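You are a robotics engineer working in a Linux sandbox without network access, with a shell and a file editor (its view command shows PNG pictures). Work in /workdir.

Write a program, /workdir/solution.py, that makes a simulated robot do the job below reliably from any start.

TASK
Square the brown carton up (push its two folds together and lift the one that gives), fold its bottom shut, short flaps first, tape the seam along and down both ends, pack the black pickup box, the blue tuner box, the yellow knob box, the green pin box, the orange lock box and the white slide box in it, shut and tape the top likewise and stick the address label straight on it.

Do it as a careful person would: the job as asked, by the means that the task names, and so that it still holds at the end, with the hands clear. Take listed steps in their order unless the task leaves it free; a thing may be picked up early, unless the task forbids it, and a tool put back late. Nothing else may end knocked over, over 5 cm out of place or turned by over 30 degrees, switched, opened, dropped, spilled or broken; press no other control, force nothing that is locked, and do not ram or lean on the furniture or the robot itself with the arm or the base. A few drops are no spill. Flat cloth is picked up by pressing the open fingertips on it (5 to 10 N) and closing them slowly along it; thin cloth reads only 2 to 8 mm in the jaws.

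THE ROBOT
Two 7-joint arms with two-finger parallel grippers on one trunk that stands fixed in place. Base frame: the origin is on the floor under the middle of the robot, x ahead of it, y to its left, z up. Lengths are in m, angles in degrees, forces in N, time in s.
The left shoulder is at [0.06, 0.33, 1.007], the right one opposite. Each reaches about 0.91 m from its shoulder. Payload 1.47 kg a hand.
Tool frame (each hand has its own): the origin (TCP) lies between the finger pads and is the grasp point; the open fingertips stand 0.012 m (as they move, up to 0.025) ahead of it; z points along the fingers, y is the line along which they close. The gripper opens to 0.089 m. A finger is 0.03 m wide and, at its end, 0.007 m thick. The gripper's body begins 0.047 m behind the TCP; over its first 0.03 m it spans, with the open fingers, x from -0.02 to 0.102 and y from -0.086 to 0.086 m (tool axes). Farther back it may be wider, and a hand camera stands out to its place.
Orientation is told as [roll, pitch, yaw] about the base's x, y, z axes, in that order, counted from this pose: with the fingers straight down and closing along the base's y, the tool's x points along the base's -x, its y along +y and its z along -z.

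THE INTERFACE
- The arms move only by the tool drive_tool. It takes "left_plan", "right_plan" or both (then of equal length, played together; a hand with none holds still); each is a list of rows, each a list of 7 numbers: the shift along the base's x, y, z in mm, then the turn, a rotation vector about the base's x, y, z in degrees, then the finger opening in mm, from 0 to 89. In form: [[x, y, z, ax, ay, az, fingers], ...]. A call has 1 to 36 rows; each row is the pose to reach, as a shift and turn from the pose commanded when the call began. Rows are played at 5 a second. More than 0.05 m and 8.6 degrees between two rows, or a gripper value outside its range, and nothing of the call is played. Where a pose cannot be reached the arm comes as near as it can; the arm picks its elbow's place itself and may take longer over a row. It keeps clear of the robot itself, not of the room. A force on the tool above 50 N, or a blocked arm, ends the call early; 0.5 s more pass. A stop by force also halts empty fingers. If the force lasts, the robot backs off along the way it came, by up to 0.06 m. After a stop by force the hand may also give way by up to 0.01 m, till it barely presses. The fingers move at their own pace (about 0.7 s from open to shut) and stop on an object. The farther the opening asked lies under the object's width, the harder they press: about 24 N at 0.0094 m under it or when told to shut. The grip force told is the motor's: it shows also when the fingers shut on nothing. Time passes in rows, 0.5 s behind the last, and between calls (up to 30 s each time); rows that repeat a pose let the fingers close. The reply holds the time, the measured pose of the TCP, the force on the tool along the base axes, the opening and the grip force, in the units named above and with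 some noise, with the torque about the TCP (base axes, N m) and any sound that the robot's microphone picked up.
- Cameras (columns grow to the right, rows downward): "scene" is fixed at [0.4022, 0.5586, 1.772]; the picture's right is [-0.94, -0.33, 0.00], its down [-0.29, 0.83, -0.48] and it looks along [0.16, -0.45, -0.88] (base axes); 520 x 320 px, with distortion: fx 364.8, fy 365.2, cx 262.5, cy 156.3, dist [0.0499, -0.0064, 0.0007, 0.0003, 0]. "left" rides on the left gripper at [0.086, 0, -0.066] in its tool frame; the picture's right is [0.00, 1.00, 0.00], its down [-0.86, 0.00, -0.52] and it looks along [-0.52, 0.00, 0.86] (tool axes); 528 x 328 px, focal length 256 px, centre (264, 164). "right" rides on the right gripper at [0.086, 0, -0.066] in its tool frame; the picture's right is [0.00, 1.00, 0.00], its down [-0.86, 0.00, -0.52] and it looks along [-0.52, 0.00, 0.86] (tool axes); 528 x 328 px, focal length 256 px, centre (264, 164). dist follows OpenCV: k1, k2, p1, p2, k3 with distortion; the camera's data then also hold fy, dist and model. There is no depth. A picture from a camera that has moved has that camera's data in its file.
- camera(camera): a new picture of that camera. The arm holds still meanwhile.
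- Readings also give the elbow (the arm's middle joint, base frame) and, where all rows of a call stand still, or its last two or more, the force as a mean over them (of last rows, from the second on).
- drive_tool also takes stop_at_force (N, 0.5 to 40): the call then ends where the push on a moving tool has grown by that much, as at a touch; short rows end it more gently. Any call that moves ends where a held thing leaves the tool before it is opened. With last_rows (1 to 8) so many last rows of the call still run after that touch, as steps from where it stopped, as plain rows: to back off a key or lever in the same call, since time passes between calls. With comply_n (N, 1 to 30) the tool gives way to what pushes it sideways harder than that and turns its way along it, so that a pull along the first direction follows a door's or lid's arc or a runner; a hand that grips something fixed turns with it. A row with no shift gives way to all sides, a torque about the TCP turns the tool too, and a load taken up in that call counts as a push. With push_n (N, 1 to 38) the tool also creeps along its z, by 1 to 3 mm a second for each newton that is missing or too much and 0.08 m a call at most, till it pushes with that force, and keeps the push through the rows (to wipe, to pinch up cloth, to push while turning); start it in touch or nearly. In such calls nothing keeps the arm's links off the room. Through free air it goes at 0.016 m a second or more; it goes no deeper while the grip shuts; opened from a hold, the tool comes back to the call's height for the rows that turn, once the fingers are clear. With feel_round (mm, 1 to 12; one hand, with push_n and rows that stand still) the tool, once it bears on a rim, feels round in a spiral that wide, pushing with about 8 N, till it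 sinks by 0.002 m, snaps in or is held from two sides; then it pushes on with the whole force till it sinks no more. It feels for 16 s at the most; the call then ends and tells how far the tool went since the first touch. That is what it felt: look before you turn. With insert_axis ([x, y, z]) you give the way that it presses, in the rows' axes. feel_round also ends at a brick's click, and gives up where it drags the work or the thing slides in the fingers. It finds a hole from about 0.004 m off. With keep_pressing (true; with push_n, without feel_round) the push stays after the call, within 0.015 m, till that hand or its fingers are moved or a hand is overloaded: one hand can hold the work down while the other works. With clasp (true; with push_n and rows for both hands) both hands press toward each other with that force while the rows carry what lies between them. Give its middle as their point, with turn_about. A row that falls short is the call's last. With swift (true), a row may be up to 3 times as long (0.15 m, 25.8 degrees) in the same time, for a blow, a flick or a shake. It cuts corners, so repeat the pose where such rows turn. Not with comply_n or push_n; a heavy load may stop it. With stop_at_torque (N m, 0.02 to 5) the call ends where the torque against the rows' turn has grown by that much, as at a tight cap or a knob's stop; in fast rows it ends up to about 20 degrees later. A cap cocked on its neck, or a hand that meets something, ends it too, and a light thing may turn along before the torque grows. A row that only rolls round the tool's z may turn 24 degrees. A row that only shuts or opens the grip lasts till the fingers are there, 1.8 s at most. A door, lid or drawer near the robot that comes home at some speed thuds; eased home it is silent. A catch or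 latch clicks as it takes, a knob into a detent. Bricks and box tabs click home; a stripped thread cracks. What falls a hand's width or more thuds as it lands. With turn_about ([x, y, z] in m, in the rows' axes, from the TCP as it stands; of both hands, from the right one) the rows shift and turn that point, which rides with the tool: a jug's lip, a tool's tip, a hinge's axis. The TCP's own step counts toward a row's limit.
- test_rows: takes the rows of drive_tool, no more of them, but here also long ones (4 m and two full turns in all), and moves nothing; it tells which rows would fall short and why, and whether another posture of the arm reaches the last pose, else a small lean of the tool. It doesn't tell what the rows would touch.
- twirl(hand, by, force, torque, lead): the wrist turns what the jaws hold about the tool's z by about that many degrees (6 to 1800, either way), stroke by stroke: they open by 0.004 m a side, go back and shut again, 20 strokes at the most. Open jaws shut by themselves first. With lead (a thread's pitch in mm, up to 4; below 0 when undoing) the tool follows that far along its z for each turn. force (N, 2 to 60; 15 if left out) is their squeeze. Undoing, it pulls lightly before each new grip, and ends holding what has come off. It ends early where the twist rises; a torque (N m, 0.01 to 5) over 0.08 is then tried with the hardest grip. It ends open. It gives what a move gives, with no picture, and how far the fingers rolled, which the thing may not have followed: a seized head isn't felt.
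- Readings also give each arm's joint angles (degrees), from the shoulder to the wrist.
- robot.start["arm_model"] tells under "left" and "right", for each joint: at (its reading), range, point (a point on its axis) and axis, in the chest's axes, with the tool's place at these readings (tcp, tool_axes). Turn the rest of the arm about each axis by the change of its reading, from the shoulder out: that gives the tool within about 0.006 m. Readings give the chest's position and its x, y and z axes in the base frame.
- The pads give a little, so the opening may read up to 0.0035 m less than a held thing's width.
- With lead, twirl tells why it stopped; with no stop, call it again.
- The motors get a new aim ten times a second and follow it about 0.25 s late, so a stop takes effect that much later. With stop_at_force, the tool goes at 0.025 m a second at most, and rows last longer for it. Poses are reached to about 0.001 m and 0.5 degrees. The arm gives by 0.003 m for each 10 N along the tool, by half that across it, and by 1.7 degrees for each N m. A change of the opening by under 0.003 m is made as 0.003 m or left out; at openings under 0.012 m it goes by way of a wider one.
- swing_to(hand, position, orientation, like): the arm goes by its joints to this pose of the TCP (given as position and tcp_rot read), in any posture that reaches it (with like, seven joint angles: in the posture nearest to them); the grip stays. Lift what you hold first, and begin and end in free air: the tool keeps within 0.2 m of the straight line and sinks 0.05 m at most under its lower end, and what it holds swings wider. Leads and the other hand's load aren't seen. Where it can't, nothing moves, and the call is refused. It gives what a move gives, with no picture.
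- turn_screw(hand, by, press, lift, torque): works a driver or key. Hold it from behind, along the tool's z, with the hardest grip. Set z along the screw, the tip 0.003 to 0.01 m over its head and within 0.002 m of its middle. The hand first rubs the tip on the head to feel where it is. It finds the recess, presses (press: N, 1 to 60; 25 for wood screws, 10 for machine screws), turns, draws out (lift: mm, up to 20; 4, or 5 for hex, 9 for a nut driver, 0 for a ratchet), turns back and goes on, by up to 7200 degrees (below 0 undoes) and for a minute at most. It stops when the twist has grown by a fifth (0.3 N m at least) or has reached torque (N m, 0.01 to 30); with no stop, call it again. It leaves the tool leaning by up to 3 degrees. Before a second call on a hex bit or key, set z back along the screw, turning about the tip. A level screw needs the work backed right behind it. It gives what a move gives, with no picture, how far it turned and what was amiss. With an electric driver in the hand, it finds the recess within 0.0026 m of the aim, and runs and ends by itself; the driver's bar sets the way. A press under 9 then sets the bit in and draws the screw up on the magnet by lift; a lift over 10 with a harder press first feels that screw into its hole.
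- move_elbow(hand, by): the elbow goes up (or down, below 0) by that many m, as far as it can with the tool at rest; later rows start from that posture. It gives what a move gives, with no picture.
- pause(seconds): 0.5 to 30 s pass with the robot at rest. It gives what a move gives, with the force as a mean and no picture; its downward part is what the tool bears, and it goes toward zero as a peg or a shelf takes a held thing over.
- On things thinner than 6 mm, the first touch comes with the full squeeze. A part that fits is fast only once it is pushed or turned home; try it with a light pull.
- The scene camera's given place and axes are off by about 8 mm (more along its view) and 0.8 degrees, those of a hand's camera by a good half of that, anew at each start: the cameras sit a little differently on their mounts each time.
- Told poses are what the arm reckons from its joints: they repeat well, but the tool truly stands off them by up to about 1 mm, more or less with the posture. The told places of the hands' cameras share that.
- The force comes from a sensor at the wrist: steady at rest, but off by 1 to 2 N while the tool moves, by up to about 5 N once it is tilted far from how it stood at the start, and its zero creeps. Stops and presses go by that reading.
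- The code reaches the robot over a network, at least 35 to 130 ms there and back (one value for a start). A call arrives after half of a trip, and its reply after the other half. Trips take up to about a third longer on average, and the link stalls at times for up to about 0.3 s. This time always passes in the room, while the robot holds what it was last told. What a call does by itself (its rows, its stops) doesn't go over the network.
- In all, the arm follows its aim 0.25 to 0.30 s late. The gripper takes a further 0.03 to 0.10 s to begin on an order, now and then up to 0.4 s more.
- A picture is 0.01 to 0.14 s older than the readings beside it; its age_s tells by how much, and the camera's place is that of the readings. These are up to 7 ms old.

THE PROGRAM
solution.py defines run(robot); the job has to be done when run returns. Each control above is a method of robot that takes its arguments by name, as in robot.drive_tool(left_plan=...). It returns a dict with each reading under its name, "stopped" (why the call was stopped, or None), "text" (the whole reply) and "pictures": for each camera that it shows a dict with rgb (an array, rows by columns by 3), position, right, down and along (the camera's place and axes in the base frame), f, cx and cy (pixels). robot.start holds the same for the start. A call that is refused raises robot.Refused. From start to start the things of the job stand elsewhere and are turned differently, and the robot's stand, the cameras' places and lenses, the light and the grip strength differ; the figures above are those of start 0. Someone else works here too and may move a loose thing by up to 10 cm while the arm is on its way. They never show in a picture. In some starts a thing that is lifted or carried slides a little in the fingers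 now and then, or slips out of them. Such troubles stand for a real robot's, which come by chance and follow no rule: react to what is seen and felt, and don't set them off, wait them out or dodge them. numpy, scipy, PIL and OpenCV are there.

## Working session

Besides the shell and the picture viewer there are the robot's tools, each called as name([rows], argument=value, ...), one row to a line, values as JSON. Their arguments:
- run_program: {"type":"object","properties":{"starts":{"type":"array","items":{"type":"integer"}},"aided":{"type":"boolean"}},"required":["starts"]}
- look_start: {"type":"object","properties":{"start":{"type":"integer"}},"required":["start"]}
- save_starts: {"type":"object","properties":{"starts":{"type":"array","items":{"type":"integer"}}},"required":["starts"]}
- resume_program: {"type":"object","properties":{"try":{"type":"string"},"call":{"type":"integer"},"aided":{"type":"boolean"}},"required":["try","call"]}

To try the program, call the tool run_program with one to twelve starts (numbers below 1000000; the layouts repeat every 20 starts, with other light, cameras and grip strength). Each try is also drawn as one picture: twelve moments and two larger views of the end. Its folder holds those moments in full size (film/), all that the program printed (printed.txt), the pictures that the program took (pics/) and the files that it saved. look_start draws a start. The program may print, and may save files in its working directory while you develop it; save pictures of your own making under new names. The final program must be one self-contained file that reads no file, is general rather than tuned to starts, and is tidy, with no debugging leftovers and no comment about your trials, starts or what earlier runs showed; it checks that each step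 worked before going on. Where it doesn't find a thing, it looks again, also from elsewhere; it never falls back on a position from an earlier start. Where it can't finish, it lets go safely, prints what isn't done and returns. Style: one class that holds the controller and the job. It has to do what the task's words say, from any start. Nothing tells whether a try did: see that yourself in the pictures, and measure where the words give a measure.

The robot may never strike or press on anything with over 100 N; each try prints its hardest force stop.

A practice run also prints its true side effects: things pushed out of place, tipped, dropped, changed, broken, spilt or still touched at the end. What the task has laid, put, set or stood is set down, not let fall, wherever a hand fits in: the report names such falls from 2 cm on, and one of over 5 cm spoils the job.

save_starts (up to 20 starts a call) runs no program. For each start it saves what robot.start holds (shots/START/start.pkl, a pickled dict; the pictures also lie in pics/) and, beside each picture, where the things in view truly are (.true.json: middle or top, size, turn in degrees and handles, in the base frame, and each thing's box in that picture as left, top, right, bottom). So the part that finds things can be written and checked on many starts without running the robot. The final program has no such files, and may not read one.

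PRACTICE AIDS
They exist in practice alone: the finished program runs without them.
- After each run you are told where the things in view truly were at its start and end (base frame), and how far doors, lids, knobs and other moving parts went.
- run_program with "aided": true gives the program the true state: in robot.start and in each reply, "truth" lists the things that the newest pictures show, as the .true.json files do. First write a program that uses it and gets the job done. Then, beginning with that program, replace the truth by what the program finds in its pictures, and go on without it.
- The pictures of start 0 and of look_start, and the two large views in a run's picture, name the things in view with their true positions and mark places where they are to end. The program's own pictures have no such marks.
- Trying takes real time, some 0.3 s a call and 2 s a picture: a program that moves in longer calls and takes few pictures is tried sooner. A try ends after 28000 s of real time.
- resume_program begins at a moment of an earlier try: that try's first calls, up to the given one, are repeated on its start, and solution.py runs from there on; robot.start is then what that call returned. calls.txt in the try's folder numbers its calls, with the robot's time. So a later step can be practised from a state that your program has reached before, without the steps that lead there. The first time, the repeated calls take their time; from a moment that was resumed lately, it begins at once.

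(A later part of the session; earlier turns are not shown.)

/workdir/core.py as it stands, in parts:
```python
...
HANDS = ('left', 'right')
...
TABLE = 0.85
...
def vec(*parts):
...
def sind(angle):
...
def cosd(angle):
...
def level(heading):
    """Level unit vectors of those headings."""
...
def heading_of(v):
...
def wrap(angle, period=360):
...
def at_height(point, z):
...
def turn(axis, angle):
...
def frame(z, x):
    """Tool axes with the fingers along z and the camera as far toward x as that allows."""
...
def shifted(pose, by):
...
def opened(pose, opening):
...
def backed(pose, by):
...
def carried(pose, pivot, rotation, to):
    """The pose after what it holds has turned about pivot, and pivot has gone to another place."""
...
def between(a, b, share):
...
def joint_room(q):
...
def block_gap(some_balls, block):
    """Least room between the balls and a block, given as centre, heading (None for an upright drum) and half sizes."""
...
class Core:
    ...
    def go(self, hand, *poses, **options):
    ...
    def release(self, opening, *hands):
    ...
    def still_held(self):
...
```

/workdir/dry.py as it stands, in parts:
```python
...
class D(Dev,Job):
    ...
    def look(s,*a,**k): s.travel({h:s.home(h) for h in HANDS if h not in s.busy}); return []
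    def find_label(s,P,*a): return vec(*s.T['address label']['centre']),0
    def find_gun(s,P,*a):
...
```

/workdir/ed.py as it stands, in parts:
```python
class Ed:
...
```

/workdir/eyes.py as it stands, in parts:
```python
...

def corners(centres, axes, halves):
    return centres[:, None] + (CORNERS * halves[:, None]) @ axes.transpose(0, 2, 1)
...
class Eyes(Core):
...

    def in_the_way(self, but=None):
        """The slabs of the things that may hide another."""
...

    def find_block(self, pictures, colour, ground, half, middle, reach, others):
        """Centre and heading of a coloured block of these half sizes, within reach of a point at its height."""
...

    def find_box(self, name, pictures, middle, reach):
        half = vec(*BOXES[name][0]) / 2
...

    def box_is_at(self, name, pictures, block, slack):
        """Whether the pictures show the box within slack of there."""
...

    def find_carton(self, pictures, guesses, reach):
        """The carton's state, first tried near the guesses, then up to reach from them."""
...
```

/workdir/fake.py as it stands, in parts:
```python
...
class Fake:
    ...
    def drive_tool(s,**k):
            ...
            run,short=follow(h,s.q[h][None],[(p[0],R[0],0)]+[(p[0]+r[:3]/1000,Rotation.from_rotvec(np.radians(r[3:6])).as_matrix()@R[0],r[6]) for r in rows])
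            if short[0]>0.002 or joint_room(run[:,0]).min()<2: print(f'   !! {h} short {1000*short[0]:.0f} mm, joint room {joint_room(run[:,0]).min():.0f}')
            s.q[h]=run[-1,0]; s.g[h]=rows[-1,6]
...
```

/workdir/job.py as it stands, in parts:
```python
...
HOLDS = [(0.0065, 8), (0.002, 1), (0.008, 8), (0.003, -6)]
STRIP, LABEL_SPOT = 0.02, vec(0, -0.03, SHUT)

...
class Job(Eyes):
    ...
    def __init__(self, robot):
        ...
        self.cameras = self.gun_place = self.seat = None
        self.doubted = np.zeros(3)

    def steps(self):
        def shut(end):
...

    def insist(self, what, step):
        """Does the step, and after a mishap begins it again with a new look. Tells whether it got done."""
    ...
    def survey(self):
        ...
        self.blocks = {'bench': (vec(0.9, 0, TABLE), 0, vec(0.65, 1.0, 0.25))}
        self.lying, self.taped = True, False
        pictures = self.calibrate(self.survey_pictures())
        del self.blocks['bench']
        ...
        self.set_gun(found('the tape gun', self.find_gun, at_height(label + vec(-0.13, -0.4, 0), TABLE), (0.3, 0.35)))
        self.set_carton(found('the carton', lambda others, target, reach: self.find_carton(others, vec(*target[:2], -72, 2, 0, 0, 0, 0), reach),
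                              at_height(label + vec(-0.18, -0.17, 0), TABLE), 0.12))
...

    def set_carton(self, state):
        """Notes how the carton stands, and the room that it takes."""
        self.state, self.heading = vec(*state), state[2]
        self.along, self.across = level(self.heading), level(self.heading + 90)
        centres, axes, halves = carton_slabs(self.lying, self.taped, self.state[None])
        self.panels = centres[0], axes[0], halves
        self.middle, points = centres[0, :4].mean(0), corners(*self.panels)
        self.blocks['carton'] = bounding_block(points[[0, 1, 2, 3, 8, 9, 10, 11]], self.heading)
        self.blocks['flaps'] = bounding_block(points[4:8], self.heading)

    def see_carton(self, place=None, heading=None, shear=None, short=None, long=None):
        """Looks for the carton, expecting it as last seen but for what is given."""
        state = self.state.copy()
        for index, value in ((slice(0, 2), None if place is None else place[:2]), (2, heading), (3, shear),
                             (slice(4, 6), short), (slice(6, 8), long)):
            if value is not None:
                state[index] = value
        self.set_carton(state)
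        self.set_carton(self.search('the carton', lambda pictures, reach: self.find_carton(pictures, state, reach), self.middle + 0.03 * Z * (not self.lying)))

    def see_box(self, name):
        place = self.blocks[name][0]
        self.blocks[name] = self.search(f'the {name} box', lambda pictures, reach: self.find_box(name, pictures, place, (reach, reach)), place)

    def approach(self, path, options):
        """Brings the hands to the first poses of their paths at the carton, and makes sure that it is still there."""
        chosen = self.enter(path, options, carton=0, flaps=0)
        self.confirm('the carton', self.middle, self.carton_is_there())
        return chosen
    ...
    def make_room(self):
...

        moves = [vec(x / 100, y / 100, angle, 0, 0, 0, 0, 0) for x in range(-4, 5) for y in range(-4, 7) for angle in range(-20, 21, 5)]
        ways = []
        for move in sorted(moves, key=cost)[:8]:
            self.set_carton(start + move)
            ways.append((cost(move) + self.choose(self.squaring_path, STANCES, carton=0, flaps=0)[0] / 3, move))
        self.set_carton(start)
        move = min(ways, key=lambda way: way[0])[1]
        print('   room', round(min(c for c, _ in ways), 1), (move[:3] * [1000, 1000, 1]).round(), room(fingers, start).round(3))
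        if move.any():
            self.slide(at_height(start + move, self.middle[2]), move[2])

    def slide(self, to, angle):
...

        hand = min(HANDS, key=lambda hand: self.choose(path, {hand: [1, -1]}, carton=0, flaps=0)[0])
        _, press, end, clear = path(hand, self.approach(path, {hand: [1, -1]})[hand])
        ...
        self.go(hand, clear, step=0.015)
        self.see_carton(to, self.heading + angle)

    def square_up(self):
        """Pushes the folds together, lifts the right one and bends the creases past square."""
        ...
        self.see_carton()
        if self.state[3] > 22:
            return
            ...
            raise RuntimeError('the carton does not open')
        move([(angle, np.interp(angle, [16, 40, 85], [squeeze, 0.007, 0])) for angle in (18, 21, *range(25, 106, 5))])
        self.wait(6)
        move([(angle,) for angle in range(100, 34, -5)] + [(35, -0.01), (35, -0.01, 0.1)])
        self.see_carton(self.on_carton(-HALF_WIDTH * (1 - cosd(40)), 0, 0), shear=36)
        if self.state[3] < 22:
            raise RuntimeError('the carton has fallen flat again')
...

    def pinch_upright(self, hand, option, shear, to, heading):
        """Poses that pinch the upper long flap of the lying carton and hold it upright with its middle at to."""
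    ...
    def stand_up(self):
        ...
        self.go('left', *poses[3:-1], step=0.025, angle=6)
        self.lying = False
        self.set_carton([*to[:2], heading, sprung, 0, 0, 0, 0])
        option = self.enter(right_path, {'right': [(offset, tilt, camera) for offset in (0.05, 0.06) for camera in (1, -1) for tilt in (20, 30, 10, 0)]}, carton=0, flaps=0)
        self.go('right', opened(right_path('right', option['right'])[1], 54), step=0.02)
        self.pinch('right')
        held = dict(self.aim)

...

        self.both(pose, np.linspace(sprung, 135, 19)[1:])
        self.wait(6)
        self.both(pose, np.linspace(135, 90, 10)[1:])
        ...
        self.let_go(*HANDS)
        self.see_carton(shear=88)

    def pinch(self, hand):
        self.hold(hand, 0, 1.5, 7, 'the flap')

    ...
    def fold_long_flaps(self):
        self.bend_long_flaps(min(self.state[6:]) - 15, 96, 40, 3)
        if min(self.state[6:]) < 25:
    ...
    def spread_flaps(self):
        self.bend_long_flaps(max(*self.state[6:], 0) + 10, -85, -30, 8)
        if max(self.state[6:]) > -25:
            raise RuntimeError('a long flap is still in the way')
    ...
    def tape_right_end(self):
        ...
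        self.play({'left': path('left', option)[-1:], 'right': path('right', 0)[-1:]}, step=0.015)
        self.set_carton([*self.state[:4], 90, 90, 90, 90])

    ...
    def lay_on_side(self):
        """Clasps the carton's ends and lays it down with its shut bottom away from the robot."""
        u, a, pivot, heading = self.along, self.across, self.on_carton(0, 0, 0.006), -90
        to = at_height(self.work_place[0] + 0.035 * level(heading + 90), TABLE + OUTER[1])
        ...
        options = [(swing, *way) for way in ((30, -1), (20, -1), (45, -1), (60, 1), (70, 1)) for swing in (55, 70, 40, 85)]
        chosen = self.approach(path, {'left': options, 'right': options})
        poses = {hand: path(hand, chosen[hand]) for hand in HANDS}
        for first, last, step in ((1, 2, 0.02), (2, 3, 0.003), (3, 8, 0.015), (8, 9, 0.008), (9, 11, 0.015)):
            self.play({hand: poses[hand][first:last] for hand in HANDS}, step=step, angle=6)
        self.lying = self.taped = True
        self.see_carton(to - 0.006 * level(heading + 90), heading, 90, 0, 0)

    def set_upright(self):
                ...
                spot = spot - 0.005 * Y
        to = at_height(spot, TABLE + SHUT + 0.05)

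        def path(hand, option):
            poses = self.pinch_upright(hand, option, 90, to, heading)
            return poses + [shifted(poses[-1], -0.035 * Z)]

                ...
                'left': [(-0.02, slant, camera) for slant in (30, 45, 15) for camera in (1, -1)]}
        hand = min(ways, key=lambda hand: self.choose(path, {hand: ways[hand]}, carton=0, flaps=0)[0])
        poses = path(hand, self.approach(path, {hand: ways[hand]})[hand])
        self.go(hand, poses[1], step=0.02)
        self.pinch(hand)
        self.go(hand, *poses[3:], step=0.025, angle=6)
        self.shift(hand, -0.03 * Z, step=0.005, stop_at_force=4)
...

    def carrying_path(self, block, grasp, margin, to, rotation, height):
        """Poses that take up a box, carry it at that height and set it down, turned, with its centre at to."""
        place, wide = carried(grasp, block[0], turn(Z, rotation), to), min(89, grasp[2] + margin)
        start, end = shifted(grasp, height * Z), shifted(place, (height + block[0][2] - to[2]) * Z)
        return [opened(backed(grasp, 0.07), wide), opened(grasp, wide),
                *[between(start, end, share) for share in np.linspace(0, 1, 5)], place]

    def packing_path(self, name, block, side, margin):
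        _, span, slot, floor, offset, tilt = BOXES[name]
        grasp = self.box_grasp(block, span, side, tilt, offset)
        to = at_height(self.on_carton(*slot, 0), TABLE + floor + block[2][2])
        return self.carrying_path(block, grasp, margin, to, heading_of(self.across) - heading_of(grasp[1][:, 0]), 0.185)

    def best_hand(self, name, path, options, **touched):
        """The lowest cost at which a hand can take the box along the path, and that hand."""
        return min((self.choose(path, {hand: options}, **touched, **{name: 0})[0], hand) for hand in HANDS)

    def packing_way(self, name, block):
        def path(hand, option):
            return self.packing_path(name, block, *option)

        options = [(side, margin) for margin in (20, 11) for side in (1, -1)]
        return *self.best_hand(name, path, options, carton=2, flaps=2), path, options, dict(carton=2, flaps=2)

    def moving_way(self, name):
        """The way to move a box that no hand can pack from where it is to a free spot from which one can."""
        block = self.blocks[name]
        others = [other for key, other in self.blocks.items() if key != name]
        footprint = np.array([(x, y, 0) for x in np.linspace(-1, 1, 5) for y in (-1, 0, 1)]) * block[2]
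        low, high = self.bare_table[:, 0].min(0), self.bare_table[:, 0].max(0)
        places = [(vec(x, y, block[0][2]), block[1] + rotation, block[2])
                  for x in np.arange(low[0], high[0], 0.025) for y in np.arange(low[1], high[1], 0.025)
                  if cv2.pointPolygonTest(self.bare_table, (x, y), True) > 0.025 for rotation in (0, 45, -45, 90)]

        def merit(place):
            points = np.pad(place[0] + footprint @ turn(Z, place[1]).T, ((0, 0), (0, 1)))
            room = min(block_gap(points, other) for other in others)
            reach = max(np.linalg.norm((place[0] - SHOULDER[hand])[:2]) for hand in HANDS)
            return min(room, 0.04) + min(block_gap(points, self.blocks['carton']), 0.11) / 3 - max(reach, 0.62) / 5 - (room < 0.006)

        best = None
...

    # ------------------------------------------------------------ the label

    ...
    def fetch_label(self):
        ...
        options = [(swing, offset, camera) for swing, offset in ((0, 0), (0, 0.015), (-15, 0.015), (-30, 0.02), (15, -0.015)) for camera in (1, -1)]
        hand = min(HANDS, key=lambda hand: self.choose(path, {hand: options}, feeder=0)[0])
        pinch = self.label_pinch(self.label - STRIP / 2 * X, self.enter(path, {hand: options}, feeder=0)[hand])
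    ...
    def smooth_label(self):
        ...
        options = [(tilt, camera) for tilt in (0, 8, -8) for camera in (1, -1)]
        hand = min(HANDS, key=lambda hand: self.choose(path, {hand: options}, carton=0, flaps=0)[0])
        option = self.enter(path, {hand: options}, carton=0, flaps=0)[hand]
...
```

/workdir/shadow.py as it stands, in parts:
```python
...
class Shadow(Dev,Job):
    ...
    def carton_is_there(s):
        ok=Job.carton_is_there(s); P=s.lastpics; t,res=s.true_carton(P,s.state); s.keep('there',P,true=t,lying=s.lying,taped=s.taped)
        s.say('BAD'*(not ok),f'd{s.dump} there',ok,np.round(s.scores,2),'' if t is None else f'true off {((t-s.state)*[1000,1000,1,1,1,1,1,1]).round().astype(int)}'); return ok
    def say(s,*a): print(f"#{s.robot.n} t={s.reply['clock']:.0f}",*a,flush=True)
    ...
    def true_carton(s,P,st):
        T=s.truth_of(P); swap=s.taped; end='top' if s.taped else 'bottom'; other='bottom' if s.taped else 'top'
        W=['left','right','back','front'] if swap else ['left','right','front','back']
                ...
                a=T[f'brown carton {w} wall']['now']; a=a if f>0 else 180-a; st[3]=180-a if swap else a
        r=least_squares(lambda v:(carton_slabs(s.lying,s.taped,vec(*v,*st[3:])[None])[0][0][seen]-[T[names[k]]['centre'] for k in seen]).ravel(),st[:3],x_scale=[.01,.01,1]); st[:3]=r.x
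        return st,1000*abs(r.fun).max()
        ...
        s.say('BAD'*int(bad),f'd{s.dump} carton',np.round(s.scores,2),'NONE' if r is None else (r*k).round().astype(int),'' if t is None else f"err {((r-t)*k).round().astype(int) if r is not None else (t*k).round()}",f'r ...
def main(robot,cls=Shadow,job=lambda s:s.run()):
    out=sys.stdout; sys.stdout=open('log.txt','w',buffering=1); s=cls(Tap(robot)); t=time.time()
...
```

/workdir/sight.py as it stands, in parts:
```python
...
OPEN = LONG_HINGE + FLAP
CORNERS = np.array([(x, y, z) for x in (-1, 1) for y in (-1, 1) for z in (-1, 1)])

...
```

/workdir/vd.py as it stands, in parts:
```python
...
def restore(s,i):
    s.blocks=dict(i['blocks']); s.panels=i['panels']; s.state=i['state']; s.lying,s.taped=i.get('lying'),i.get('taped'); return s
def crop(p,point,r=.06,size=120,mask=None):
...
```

```bash
cd /workdir && python - <<'E'
from ed import Ed
with Ed('eyes.py') as e:
    e.cut("    def find_box(self","    def box_is_at","""    def find_box(self, name, pictures, middle, reach, floor=TABLE):
        \"\"\"Centre, heading and half sizes of a box; after a fall, it may lie on any of its faces.\"\"\"
        size, found = vec(*BOXES[name][0]), []
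        for half in (size[list(order)] / 2 for order in ((0, 1, 2), (0, 2, 1), (1, 2, 0))[:3 if name in self.fallen else 1]):
            found += self.block_fits(pictures, name, 'wood', half, at_height(middle, floor + half[2]), reach, self.in_the_way(name))
        return self.likeliest(found)

    def watch_boxes(self, pictures):
        \"\"\"Finds the boxes again at whose places the pictures show the bare table.\"\"\"
        for name in self.boxes():
            own, bare = (colour_share(pictures, colour, top_points(self.blocks[name]), self.in_the_way(name)).mean() for colour in (name, 'wood'))
            if bare > own + 0.3:
                self.blocks[name] = self.find_box(name, pictures, self.blocks[name][0], (0.15, 0.15)) or self.blocks[name]

""")
    e.cut("    def find_block(self","    def find_box(self","""    def block_fits(self, pictures, colour, ground, half, middle, reach, others):
        \"\"\"Where a coloured block of these half sizes may be, within reach of a point at its height: colour, match, block.\"\"\"
        found = []
        for share, spot in colour_spots(pictures, colour, ground, half, middle + 0.4 * half[2] * Z, reach, others):
            for heading in (0, 60, 120):
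                match, state = fit(functools.partial(rigid_slabs, [0 * Z], [half]), pictures, vec(*spot[:2], heading, middle[2]),
                                   vec(0.014, 0.014, 35, 0), others, leads=2)
                found.append((share, match, (state[[0, 1, 3]], wrap(state[2], 180), half)))
        return found

    def likeliest(self, found):
        share, match, block = max(found, key=lambda one: math.sqrt(one[0]) * one[1], default=(0, 0, None))
        self.scores = share, match
        return block if match > 0.33 else None

    def find_label(self, pictures, middle, reach):
        return self.likeliest(self.block_fits(pictures, 'white', 'black', LABEL_HALF, at_height(middle, FEEDER_TOP), reach, NO_SLABS))

""")
    e.rep("""    def in_the_way(self, but=None):""","""    def boxes(self):
        \"\"\"The boxes that are still on the table.\"\"\"
        return [name for name in BOXES if name in self.blocks]

    def in_the_way(self, but=None):""")
with Ed('job.py') as e:
    e.rep("STRIP, LABEL_SPOT =","""# How the left hand takes the carton by a long flap: offset along it, slant, and the camera's side.
PINCHES = [(offset, slant, 1) for offset in (-0.045, -0.07) for slant in (30, 40, 20, 50)]
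STRIP, LABEL_SPOT =""")
    e.rep("        self.doubted = np.zeros(3)\n","        self.doubted = np.zeros(3)\n        self.turning, self.fallen = [], set()\n")
    e.rep("        self.lying, self.taped = True, False\n","")
    e.rep("self.find_carton(others, vec(*target[:2], -72, 2, 0, 0, 0, 0), reach)","self.find_carton(others, [vec(*target[:2], -72, 2, 0, 0, 0, 0, 1, 0)], reach)")
    e.cut("    def set_carton(self","    def see_box(","""    def set_carton(self, state):
        \"\"\"Notes how the carton stands, and the room that it takes.\"\"\"
        self.state, self.heading, self.shear, self.lying = state, state[2], state[3], state[8]
        self.along, self.across = level(self.heading), level(self.heading + 90)
        centres, axes, halves = carton_slabs(state[None])
        self.panels = centres[0], axes[0], halves
        self.middle, points = centres[0, :4].mean(0), corners(*self.panels)
        self.blocks['carton'] = bounding_block(points[[0, 1, 2, 3, 8, 9, 10, 11]], self.heading)
        self.blocks['flaps'] = bounding_block(points[4:8], self.heading)

    def changed(self, **changes):
        \"\"\"The carton's state with those changes.\"\"\"
        state = self.state.copy()
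        for name, value in changes.items():
            state[STATE[name]] = value[:2] if name == 'place' else value
        return state

    def see_carton(self, **changes):
        \"\"\"Looks for the carton, expecting it as last seen but for the changes, or as before or after a turn.\"\"\"
        def find(pictures, reach):
            self.watch_boxes(pictures)
            return self.find_carton(pictures, self.turning or [self.state], reach)

        self.set_carton(self.changed(**changes))
        self.set_carton(self.search('the carton', find, self.middle + 0.03 * Z * (not self.lying)))
        self.turning = []

""")
    e.rep("moves = [vec(x / 100, y / 100, angle, 0, 0, 0, 0, 0) for","moves = [np.pad(vec(x / 100, y / 100, angle), (0, 7)) for")
    e.cut("        ways = []\n        for move in sorted(moves","        self.set_carton(start)\n","""        ways = []
        for move in sorted(moves, key=cost)[:20]:
            if ways and cost(move) + 0.9 > min(way[0] for way in ways):
                break
            self.set_carton(start + move)
            squaring = self.choose(self.squaring_path, STANCES, carton=0, flaps=0)[0]
            self.set_carton(self.half_open())
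            ways.append((cost(move) + (squaring + self.choose(self.raising_path, {'left': PINCHES}, carton=0, flaps=0)[0]) / 3, move))
""")
    e.rep("        print('   room', round(min(c for c, _ in ways), 1),","        print('   room', len(ways), round(min(c for c, _ in ways), 1),")
    e.rep("        self.see_carton(to, self.heading + angle)\n","        self.see_carton(place=to, heading=self.heading + angle)\n")
    e.rep("""    def square_up(self):""","""    def half_open(self):
        \"\"\"The state in which the flat carton comes to rest once its creases have been bent.\"\"\"
        return self.changed(place=self.on_carton(-HALF_WIDTH * (1 - cosd(40)), 0, 0), shear=36)

    def square_up(self):""")
    e.rep("        if self.state[3] > 22:","        if self.shear > 22:")
    e.rep("""        self.see_carton(self.on_carton(-HALF_WIDTH * (1 - cosd(40)), 0, 0), shear=36)
        if self.state[3] < 22:""","""        self.set_carton(self.half_open())
        self.see_carton()
        if self.shear < 22:""")
    e.rep("""        move([(angle, np.interp(angle, [16, 40, 85]""","""        self.turning = [self.state, self.half_open()]
        move([(angle, np.interp(angle, [16, 40, 85]""")
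    e.cut("    def pinch_upright(self","        held = dict(self.aim)","""    def pinch_upright(self, option, shear, to, heading):
        \"\"\"Poses that pinch the carton's upper or far long flap and hold it upright with its middle at to.\"\"\"
        offset, slant, camera = option
        back, out = (Z, -self.across) if self.lying else (self.across, Z)
        axes = frame(sind(slant) * self.along - cosd(slant) * out, camera * self.along)
        depth = np.interp(abs(slant), [40, 50], [0.015, 0.003])
        pinch = self.on_carton(offset + HALF_WIDTH * cosd(shear), 0, 0) + HALF_WIDTH * sind(shear) * back + (OPEN - depth) * out, axes, 0
        poses = [shifted(backed(opened(pinch, 50), 0.07), 0.02 * Z), opened(pinch, 50), pinch]
        high = at_height(self.middle, TABLE + 0.135)
        for share in np.linspace(0, 1, 5):
            rotation = turn(Z, share * (heading - self.heading)) @ turn(self.along, -90 * share * self.lying)
            poses.append(carried(pinch, self.middle, rotation, high + share * (to - high)))
        return poses

    def half_side(self, angle):
        \"\"\"From the middle of the carton at the work place to the middle of its far wall, when sheared to that angle.\"\"\"
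        return HALF_WIDTH * level(self.work_place[1] + angle)

    def sprung_shear(self):
        \"\"\"Once it no longer bears its own weight, the lying carton springs open a little more.\"\"\"
        return min(self.shear + 14 * self.lying, 90)

    def raising_path(self, hand, option):
        (spot, heading), shear, sprung = self.work_place, self.shear - 3 * self.lying, self.half_side(self.sprung_shear())
        poses = self.pinch_upright(option, shear, at_height(spot, TABLE + OPEN + 0.02) + sprung - self.half_side(shear), heading)
        return poses + [shifted(poses[-1], self.half_side(135) - sprung)]

    def stand_up(self):
        \"\"\"Stands the half-open carton on its top flaps, and bends its creases past square so that it stays square.\"\"\"
        (spot, heading), sprung, side = self.work_place, self.sprung_shear(), self.half_side
        standing, u = self.changed(place=spot, heading=heading, shear=sprung, lying=False), level(heading)

        def right_path(hand, option):
            offset, tilt, camera = option
            axes = frame(-cosd(tilt) * Z - sind(tilt) * u, camera * u)
            pinch = at_height(spot + offset * u, TABLE + 2 * OPEN + 0.005), axes, 0
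            return [backed(opened(shifted(pinch, -side(sprung)), 54), 0.07)] + [shifted(pinch, -side(angle)) for angle in (sprung, 135)]

        self.clear_place(standing)
        poses = self.raising_path('left', self.approach(self.raising_path, {'left': PINCHES})['left'])
        self.go('left', poses[1], step=0.02)
        self.pinch('left')
        self.turning = [self.state, standing]
        self.go('left', *poses[3:-1], step=0.025, angle=6)
        self.set_carton(standing)
        options = [(offset, tilt, camera) for offset in (0.05, 0.06) for camera in (1, -1) for tilt in (20, 30, 10, 0)]
        option = self.enter(right_path, {'right': options}, carton=0, flaps=0)['right']
        self.go('right', opened(right_path('right', option)[1], 54), step=0.02)
        self.pinch('right')
""")
    e.rep("""        self.both(pose, np.linspace(sprung, 135, 19)[1:])
""","""        self.turning = [standing, self.changed(shear=88)]
        self.both(pose, np.linspace(sprung, 135, 19)[1:])
""")
    e.rep("""        self.see_carton(shear=88)
""","""        self.see_carton(shear=88)
        if self.lying or abs(self.shear - 90) > 7:
            raise RuntimeError('the carton does not stand square')
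""")
    e.rep("min(self.state[6:])","min(self.state[6:8])",2)
    e.rep("max(*self.state[6:], 0)","max(*self.state[6:8], 0)")
    e.rep("max(self.state[6:])","max(self.state[6:8])")
    e.rep("self.set_carton([*self.state[:4], 90, 90, 90, 90])","self.set_carton(self.changed(short=90, long=90))")
    e.rep("""        u, a, pivot, heading = self.along""","""        if self.lying:
            return
        u, a, pivot, heading = self.along""")
    e.rep("""        chosen = self.approach(path, {'left': options, 'right': options})
        poses = {hand: path(hand, chosen[hand]) for hand in HANDS}
""","""        laid = self.changed(place=to - 0.006 * level(heading + 90), heading=heading, shear=90, short=0, long=0, lying=True, taped=True)
        self.clear_place(laid)
        chosen = self.approach(path, {'left': options, 'right': options})
        poses = {hand: path(hand, chosen[hand]) for hand in HANDS}
        self.turning = [self.state, laid]
""")
    e.rep("""        self.lying = self.taped = True
        self.see_carton(to - 0.006 * level(heading + 90), heading, 90, 0, 0)
""","""        self.set_carton(laid)
        self.see_carton()
        if not self.lying:
            raise RuntimeError('the carton has not turned over')
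""")
    e.rep("""        to = at_height(spot, TABLE + SHUT + 0.05)

        def path(hand, option):
            poses = self.pinch_upright(hand, option, 90, to, heading)
""","""        upright = self.changed(place=spot, heading=heading, lying=False)

        def path(hand, option):
            poses = self.pinch_upright(option, 90, at_height(spot, TABLE + SHUT + 0.05), heading)
""")
    e.rep("""        hand = min(ways, key=lambda hand: self.choose(path, {hand: ways[hand]}, carton=0, flaps=0)[0])
        poses = path(hand, self.approach(path, {hand: ways[hand]})[hand])
        self.go(hand, poses[1], step=0.02)
        self.pinch(hand)
""","""        self.clear_place(upright)
        hand = min(ways, key=lambda hand: self.choose(path, {hand: ways[hand]}, carton=0, flaps=0)[0])
        poses = path(hand, self.approach(path, {hand: ways[hand]})[hand])
        self.go(hand, poses[1], step=0.02)
        self.pinch(hand)
        self.turning = [self.state, upright]
""")
    e.rep("""        self.lying = False
        self.see_carton(spot, heading)
""","""        self.set_carton(upright)
        self.see_carton()
        if self.lying:
            raise RuntimeError('the carton has fallen over')
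""")
with Ed('sight.py') as e:
    e.rep("CORNERS = np.array","STATE = dict(place=slice(0, 2), heading=2, shear=3, short=slice(4, 6), long=slice(6, 8), lying=8, taped=9)\nCORNERS = np.array")
E
grep -n "self.taped\|self.lying" *.py | grep -v "^t_\|^old\|^job\|^t[0-9]" | cut -c1-150
```

```text
(no output)
```

```bash
cd /workdir && python - <<'E'
from ed import Ed
with Ed('job.py') as e:
    e.cut("    def carrying_path(self","    # ------------------------------------------------------------ the label","""    def carrying_path(self, block, grasp, margin, to, rotation, height):
        \"\"\"Poses that take up a box, carry it at that height and set it down, turned, with its centre at to.\"\"\"
        place, wide = carried(grasp, block[0], rotation, to), min(89, grasp[2] + margin)
        start, end = shifted(grasp, height * Z), shifted(place, (height + block[0][2] - to[2]) * Z)
        return [opened(backed(grasp, 0.07), wide), opened(grasp, wide),
                *[between(start, end, share) for share in np.linspace(0, 1, 5)], place]

    def best_way(self, name, place, path, options, **touched):
        \"\"\"The lowest cost at which a hand can take the box along the path to the place, and what carry needs for that.\"\"\"
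        cost, hand = self.best_hand(path, dict.fromkeys(HANDS, options), **touched, **{name: 0})
        return cost, (name, place, hand, path, options, touched)

    def packing_way(self, name, block):
        _, span, slot, floor, offset, tilt = BOXES[name]
        place = at_height(self.on_carton(*slot, 0), TABLE + floor + block[2][2]), self.heading + 90 * span, block[2]

        def path(hand, option):
            side, margin = option
            grasp = self.box_grasp(block, span, side, tilt, offset)
            return self.carrying_path(block, grasp, margin, place[0], turn(Z, self.heading + 90 - heading_of(grasp[1][:, 0])), 0.185)

        return self.best_way(name, place, path, [(side, margin) for margin in (20, 11) for side in (1, -1)], carton=2, flaps=2)

    def is_tipped(self, name):
        return self.blocks[name][2][2] != BOXES[name][0][2] / 2

    def moving_way(self, name, keep_clear, later_cost):
        \"\"\"The cheapest way to set a box, face up, on a free spot of the table away from the block keep_clear.\"\"\"
        block, half, tipped = self.blocks[name], vec(*BOXES[name][0]) / 2, self.is_tipped(name)
        others = [other for key, other in self.blocks.items() if key != name] + [keep_clear]
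        heading = block[1] + 90 * (block[2][0] != half[0])
        low, high = self.bare_table[:, 0].min(0), self.bare_table[:, 0].max(0)
        places = [(vec(x, y, TABLE + half[2]), heading + angle, half)
                  for x in np.arange(low[0], high[0], 0.025) for y in np.arange(low[1], high[1], 0.025)
                  if cv2.pointPolygonTest(self.bare_table, (x, y), True) > 0.025 for angle in (0, 45, -45, 90)]
        options = [(0, side, 62, 18) for side in (1, -1)] if tipped else [
            (span, side, tilt, margin) for tilt, margin in ((20, 18), (40, 18), (0, 12), (55, 12))
            for span in (1, 0) for side in (1, -1) if half[span] < 0.039]

        def merit(place):
            room = min(apart(place, other) for other in others)
            reach = max(np.linalg.norm((place[0] - SHOULDER[hand])[:2]) for hand in HANDS)
            return min(room, 0.04) + min(apart(place, keep_clear), 0.11) / 3 - max(reach, 0.62) / 5 - (room < 0.006)

        best = math.inf, None
        for place in sorted(places, key=merit, reverse=True)[:90:3]:
            def path(hand, option, place=place):
                span, side, tilt, margin = option
                grasp = self.box_grasp(block, span, side, tilt)
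                rotation = turn(Z, place[1] - heading) @ turn(grasp[1][:, 1], 90 * tipped * np.sign(np.cross(Z, grasp[1][:, 0]) @ grasp[1][:, 1]))
                return self.carrying_path(block, grasp, margin, place[0], rotation, 0.05)

            later = later_cost(place) if merit(place) > -0.5 else math.inf
            if later < 6:
                cost, way = self.best_way(name, place, path, options)
                best = min(best, (cost + later, way), key=lambda one: one[0])
                if best[0] < 5:
                    break
        return best

    def clear_place(self, state):
        \"\"\"Moves away the boxes that lie where the carton is to go.\"\"\"
        centres, axes, halves = carton_slabs(state[None])
        place = bounding_block(corners(centres[0], axes[0], halves), state[2])
        for name in self.boxes():
            if apart(self.blocks[name], place) < 0.012:
                self.see_box(name)
                print('   clearing', name, apart(self.blocks[name], place))
                cost, way = self.moving_way(name, place, lambda _: 0)
                if way:
                    self.carry(*way)

    def pack(self, name):
        self.see_box(name)
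        cost, way = (math.inf, None) if self.is_tipped(name) else self.packing_way(name, self.blocks[name])
        if cost > 6:
            moving_cost, moving = self.moving_way(name, self.blocks['carton'], lambda place: self.packing_way(name, place)[0])
            print(f'   {name}: direct {cost:.1f}, relay {moving_cost:.1f}', moving and moving[2])
            if moving_cost < cost:
                self.carry(*moving)
                cost, way = self.packing_way(name, self.blocks[name])
        if cost > 40:
            raise RuntimeError('no hand can take it there')
        self.carry(*way)
        del self.blocks[name]

    def carry(self, name, place, hand, path, options, touched):
        \"\"\"Takes the box along the path, sets it down gently and makes sure that it is at its place.\"\"\"
        poses = path(hand, self.enter(path, {hand: options}, **touched, **{name: 0})[hand])
        self.confirm(f'the {name} box', self.blocks[name][0], self.box_is_at(name, self.pictures(hand), self.blocks[name], 0.007))
        width = poses[-1][2]
        self.go(hand, poses[1], step=0.02, stop_at_force=12)
        self.hold(hand, width - 10, width - 5, width + 3, 'the box')
        self.fallen.add(name)
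        poses = [opened(pose, width - 10) for pose in poses]
        try:
            self.go(hand, *poses[2:-1], step=0.025)
            if not self.go(hand, shifted(poses[-1], 0.016 * Z), step=0.02, stop_at_force=8):
                self.go(hand, shifted(poses[-1], -0.008 * Z), step=0.003, stop_at_force=3)
        finally:
            self.blocks[name] = at_height(self.aim[hand][0], TABLE + place[2][2]), *place[1:]
        self.release(width + 7, hand)
        self.go(hand, opened(poses[-2], width + 7), step=0.02)
        self.blocks[name] = place
        if not self.box_is_at(name, self.pictures(hand), place, 0.012):
            print('   NOT AT ITS PLACE', name)
        self.fallen.discard(name)

""")
    e.rep("""    def approach(self, path, options):""","""    def best_hand(self, path, options, **touched):
        \"\"\"The lowest cost at which one of the hands can play its path alone, and that hand.\"\"\"
        return min((self.choose(path, {hand: options[hand]}, **touched)[0], hand) for hand in HANDS)

    def approach(self, path, options):""")
    e.rep("hand = min(HANDS, key=lambda hand: self.choose(path, {hand: [1, -1]}, carton=0, flaps=0)[0])","_, hand = self.best_hand(path, dict.fromkeys(HANDS, [1, -1]), carton=0, flaps=0)")
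    e.rep("hand = min(ways, key=lambda hand: self.choose(path, {hand: ways[hand]}, carton=0, flaps=0)[0])","_, hand = self.best_hand(path, ways, carton=0, flaps=0)")
    e.rep("hand = min(HANDS, key=lambda hand: self.choose(path, {hand: options}, feeder=0)[0])","_, hand = self.best_hand(path, dict.fromkeys(HANDS, options), feeder=0)")
    e.rep("hand = min(HANDS, key=lambda hand: self.choose(path, {hand: options}, carton=0, flaps=0)[0])","_, hand = self.best_hand(path, dict.fromkeys(HANDS, options), carton=0, flaps=0)")
with Ed('eyes.py') as e:
    e.rep("def corners(centres","""def apart(block, other):
    \"\"\"The room between a small block and another one.\"\"\"
    return block_gap(np.pad(top_points(block, 5).reshape(-1, 3), ((0, 0), (0, 1))), other)


def corners(centres""")
with Ed('dry.py') as e:
    e.cut("    def find_carton(s","    def insist","""    def watch_boxes(s,P): pass
    def find_carton(s,P,guesses,reach):
        if 'carton' in s.blocks: return s.state
        t=s.T['brown carton']; return vec(*(vec(*t['centre'])+.07*level(t['yaw']))[:2],t['yaw'],2,0,0,0,0,1,0)
""")
    e.rep("return vec(*s.T['address label']['centre']),0","return vec(*s.T['address label']['centre']),0,LABEL_HALF")
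with Ed('shadow.py') as e:
    e.rep("s.keep('there',P,true=t,lying=s.lying,taped=s.taped)","s.keep('there',P,true=t)")
    e.rep("((t-s.state)*[1000,1000,1,1,1,1,1,1])","((t-s.state)[:8]*[1000,1000,1,1,1,1,1,1])")
    e.rep("swap=s.taped; end='top' if s.taped else 'bottom'; other='bottom' if s.taped else 'top'","swap=st[9]; end='top' if swap else 'bottom'; other='bottom' if swap else 'top'")
    e.rep("carton_slabs(s.lying,s.taped,vec","carton_slabs(vec")
    e.cut("    def find_carton(s","def main(","""    def find_carton(s,P,guesses,reach):
        r=Job.find_carton(s,P,guesses,reach); t,res=s.true_carton(P,guesses[-1] if r is None else r); k=vec(1000,1000,1,1,1,1,1,1,1,1)
        s.keep('carton',P,true=t,found=r,args=(guesses,reach))
        bad=r is None or res>8 or (t is not None and (abs(r-t)*k>[4,4,2,4,12,12,12,12,1,1]).any())
        s.say('BAD'*int(bad),f'd{s.dump} carton',np.round(s.scores,2),'NONE' if r is None else (r*k).round().astype(int),'' if t is None else f"err {((r-t)*k)[:8].round().astype(int) if r is not None else (t*k).round()}",f'resid {res:.0f}'*int(res>4)); return r
""")
with Ed('vd.py') as e:
    e.rep("s.lying,s.taped=i.get('lying'),i.get('taped'); return s","s.fallen=set(); return s")
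E
time python dry.py; python dry.py 1 2>&1 | grep -v '^\[' | cut -c1-200
```

```text
 0 
 1  !!
 2 
 3 
 4  !!
 5 
 6 
 7 car17=6
 8 
 9 
10 
11 
12 
13 
14  !!
15 
16 
17 
18 
19 
 1  !!
1    room 10 2.1 [-30.  30.   0.] 0.014
   blue: direct 433.1, relay 1.1 left
   green: direct 119.0, relay 0.9 right
   orange: direct 103.5, relay 0.9 left
   !! right short 14 mm, joint room 54
   !! right short 4 mm, joint room 67
   !! right short 3 mm, joint room 64

real	2m1.265s
user	3m59.864s
sys	0m0.789s
```

```bash
cd /workdir && python - <<'E'
from ed import Ed
with Ed('fake.py') as e:
    e.rep("joint room {joint_room(run[:,0]).min():.0f}')","joint room {joint_room(run[:,0]).min():.0f}',[(f.function,f.lineno) for f in __import__('inspect').stack(0)[3:6]],run[-1,0].round())")
E
python dry.py 1 4 14 2>&1 | grep -v '^\[' | grep '!!' | cut -c1-200
```

```text
 1  !!
 4  !!
14  !!
   !! right short 14 mm, joint room 54 [('go', 334), ('smooth_label', 852), ('insist', 37)] [ 108.   10. -108.  114.   11.   67.  -34.]
   !! right short 4 mm, joint room 67 [('go', 334), ('smooth_label', 852), ('insist', 37)] [108.  -7. -93. 110.  -8.  67. -14.]
   !! right short 3 mm, joint room 64 [('go', 334), ('smooth_label', 852), ('insist', 37)] [ 84. -19. -66. 117. -19.  69.  -6.]
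```

```bash
cd /workdir && python dry.py 4 14 2>&1 | grep -o '!! .*' | cut -c1-200; cp full_shadow.py solution.py
```

```text
!! left short 5 mm, joint room 24 [('lay_on_side', 598), ('insist', 37), ('run', 45)] [ 18.  19.  16.  95.  48.  62. 109.]
!! left short 5 mm, joint room 24 [('lay_on_side', 598), ('insist', 37), ('run', 45)] [ 18.  19.  16.  95.  48.  62. 109.]
```

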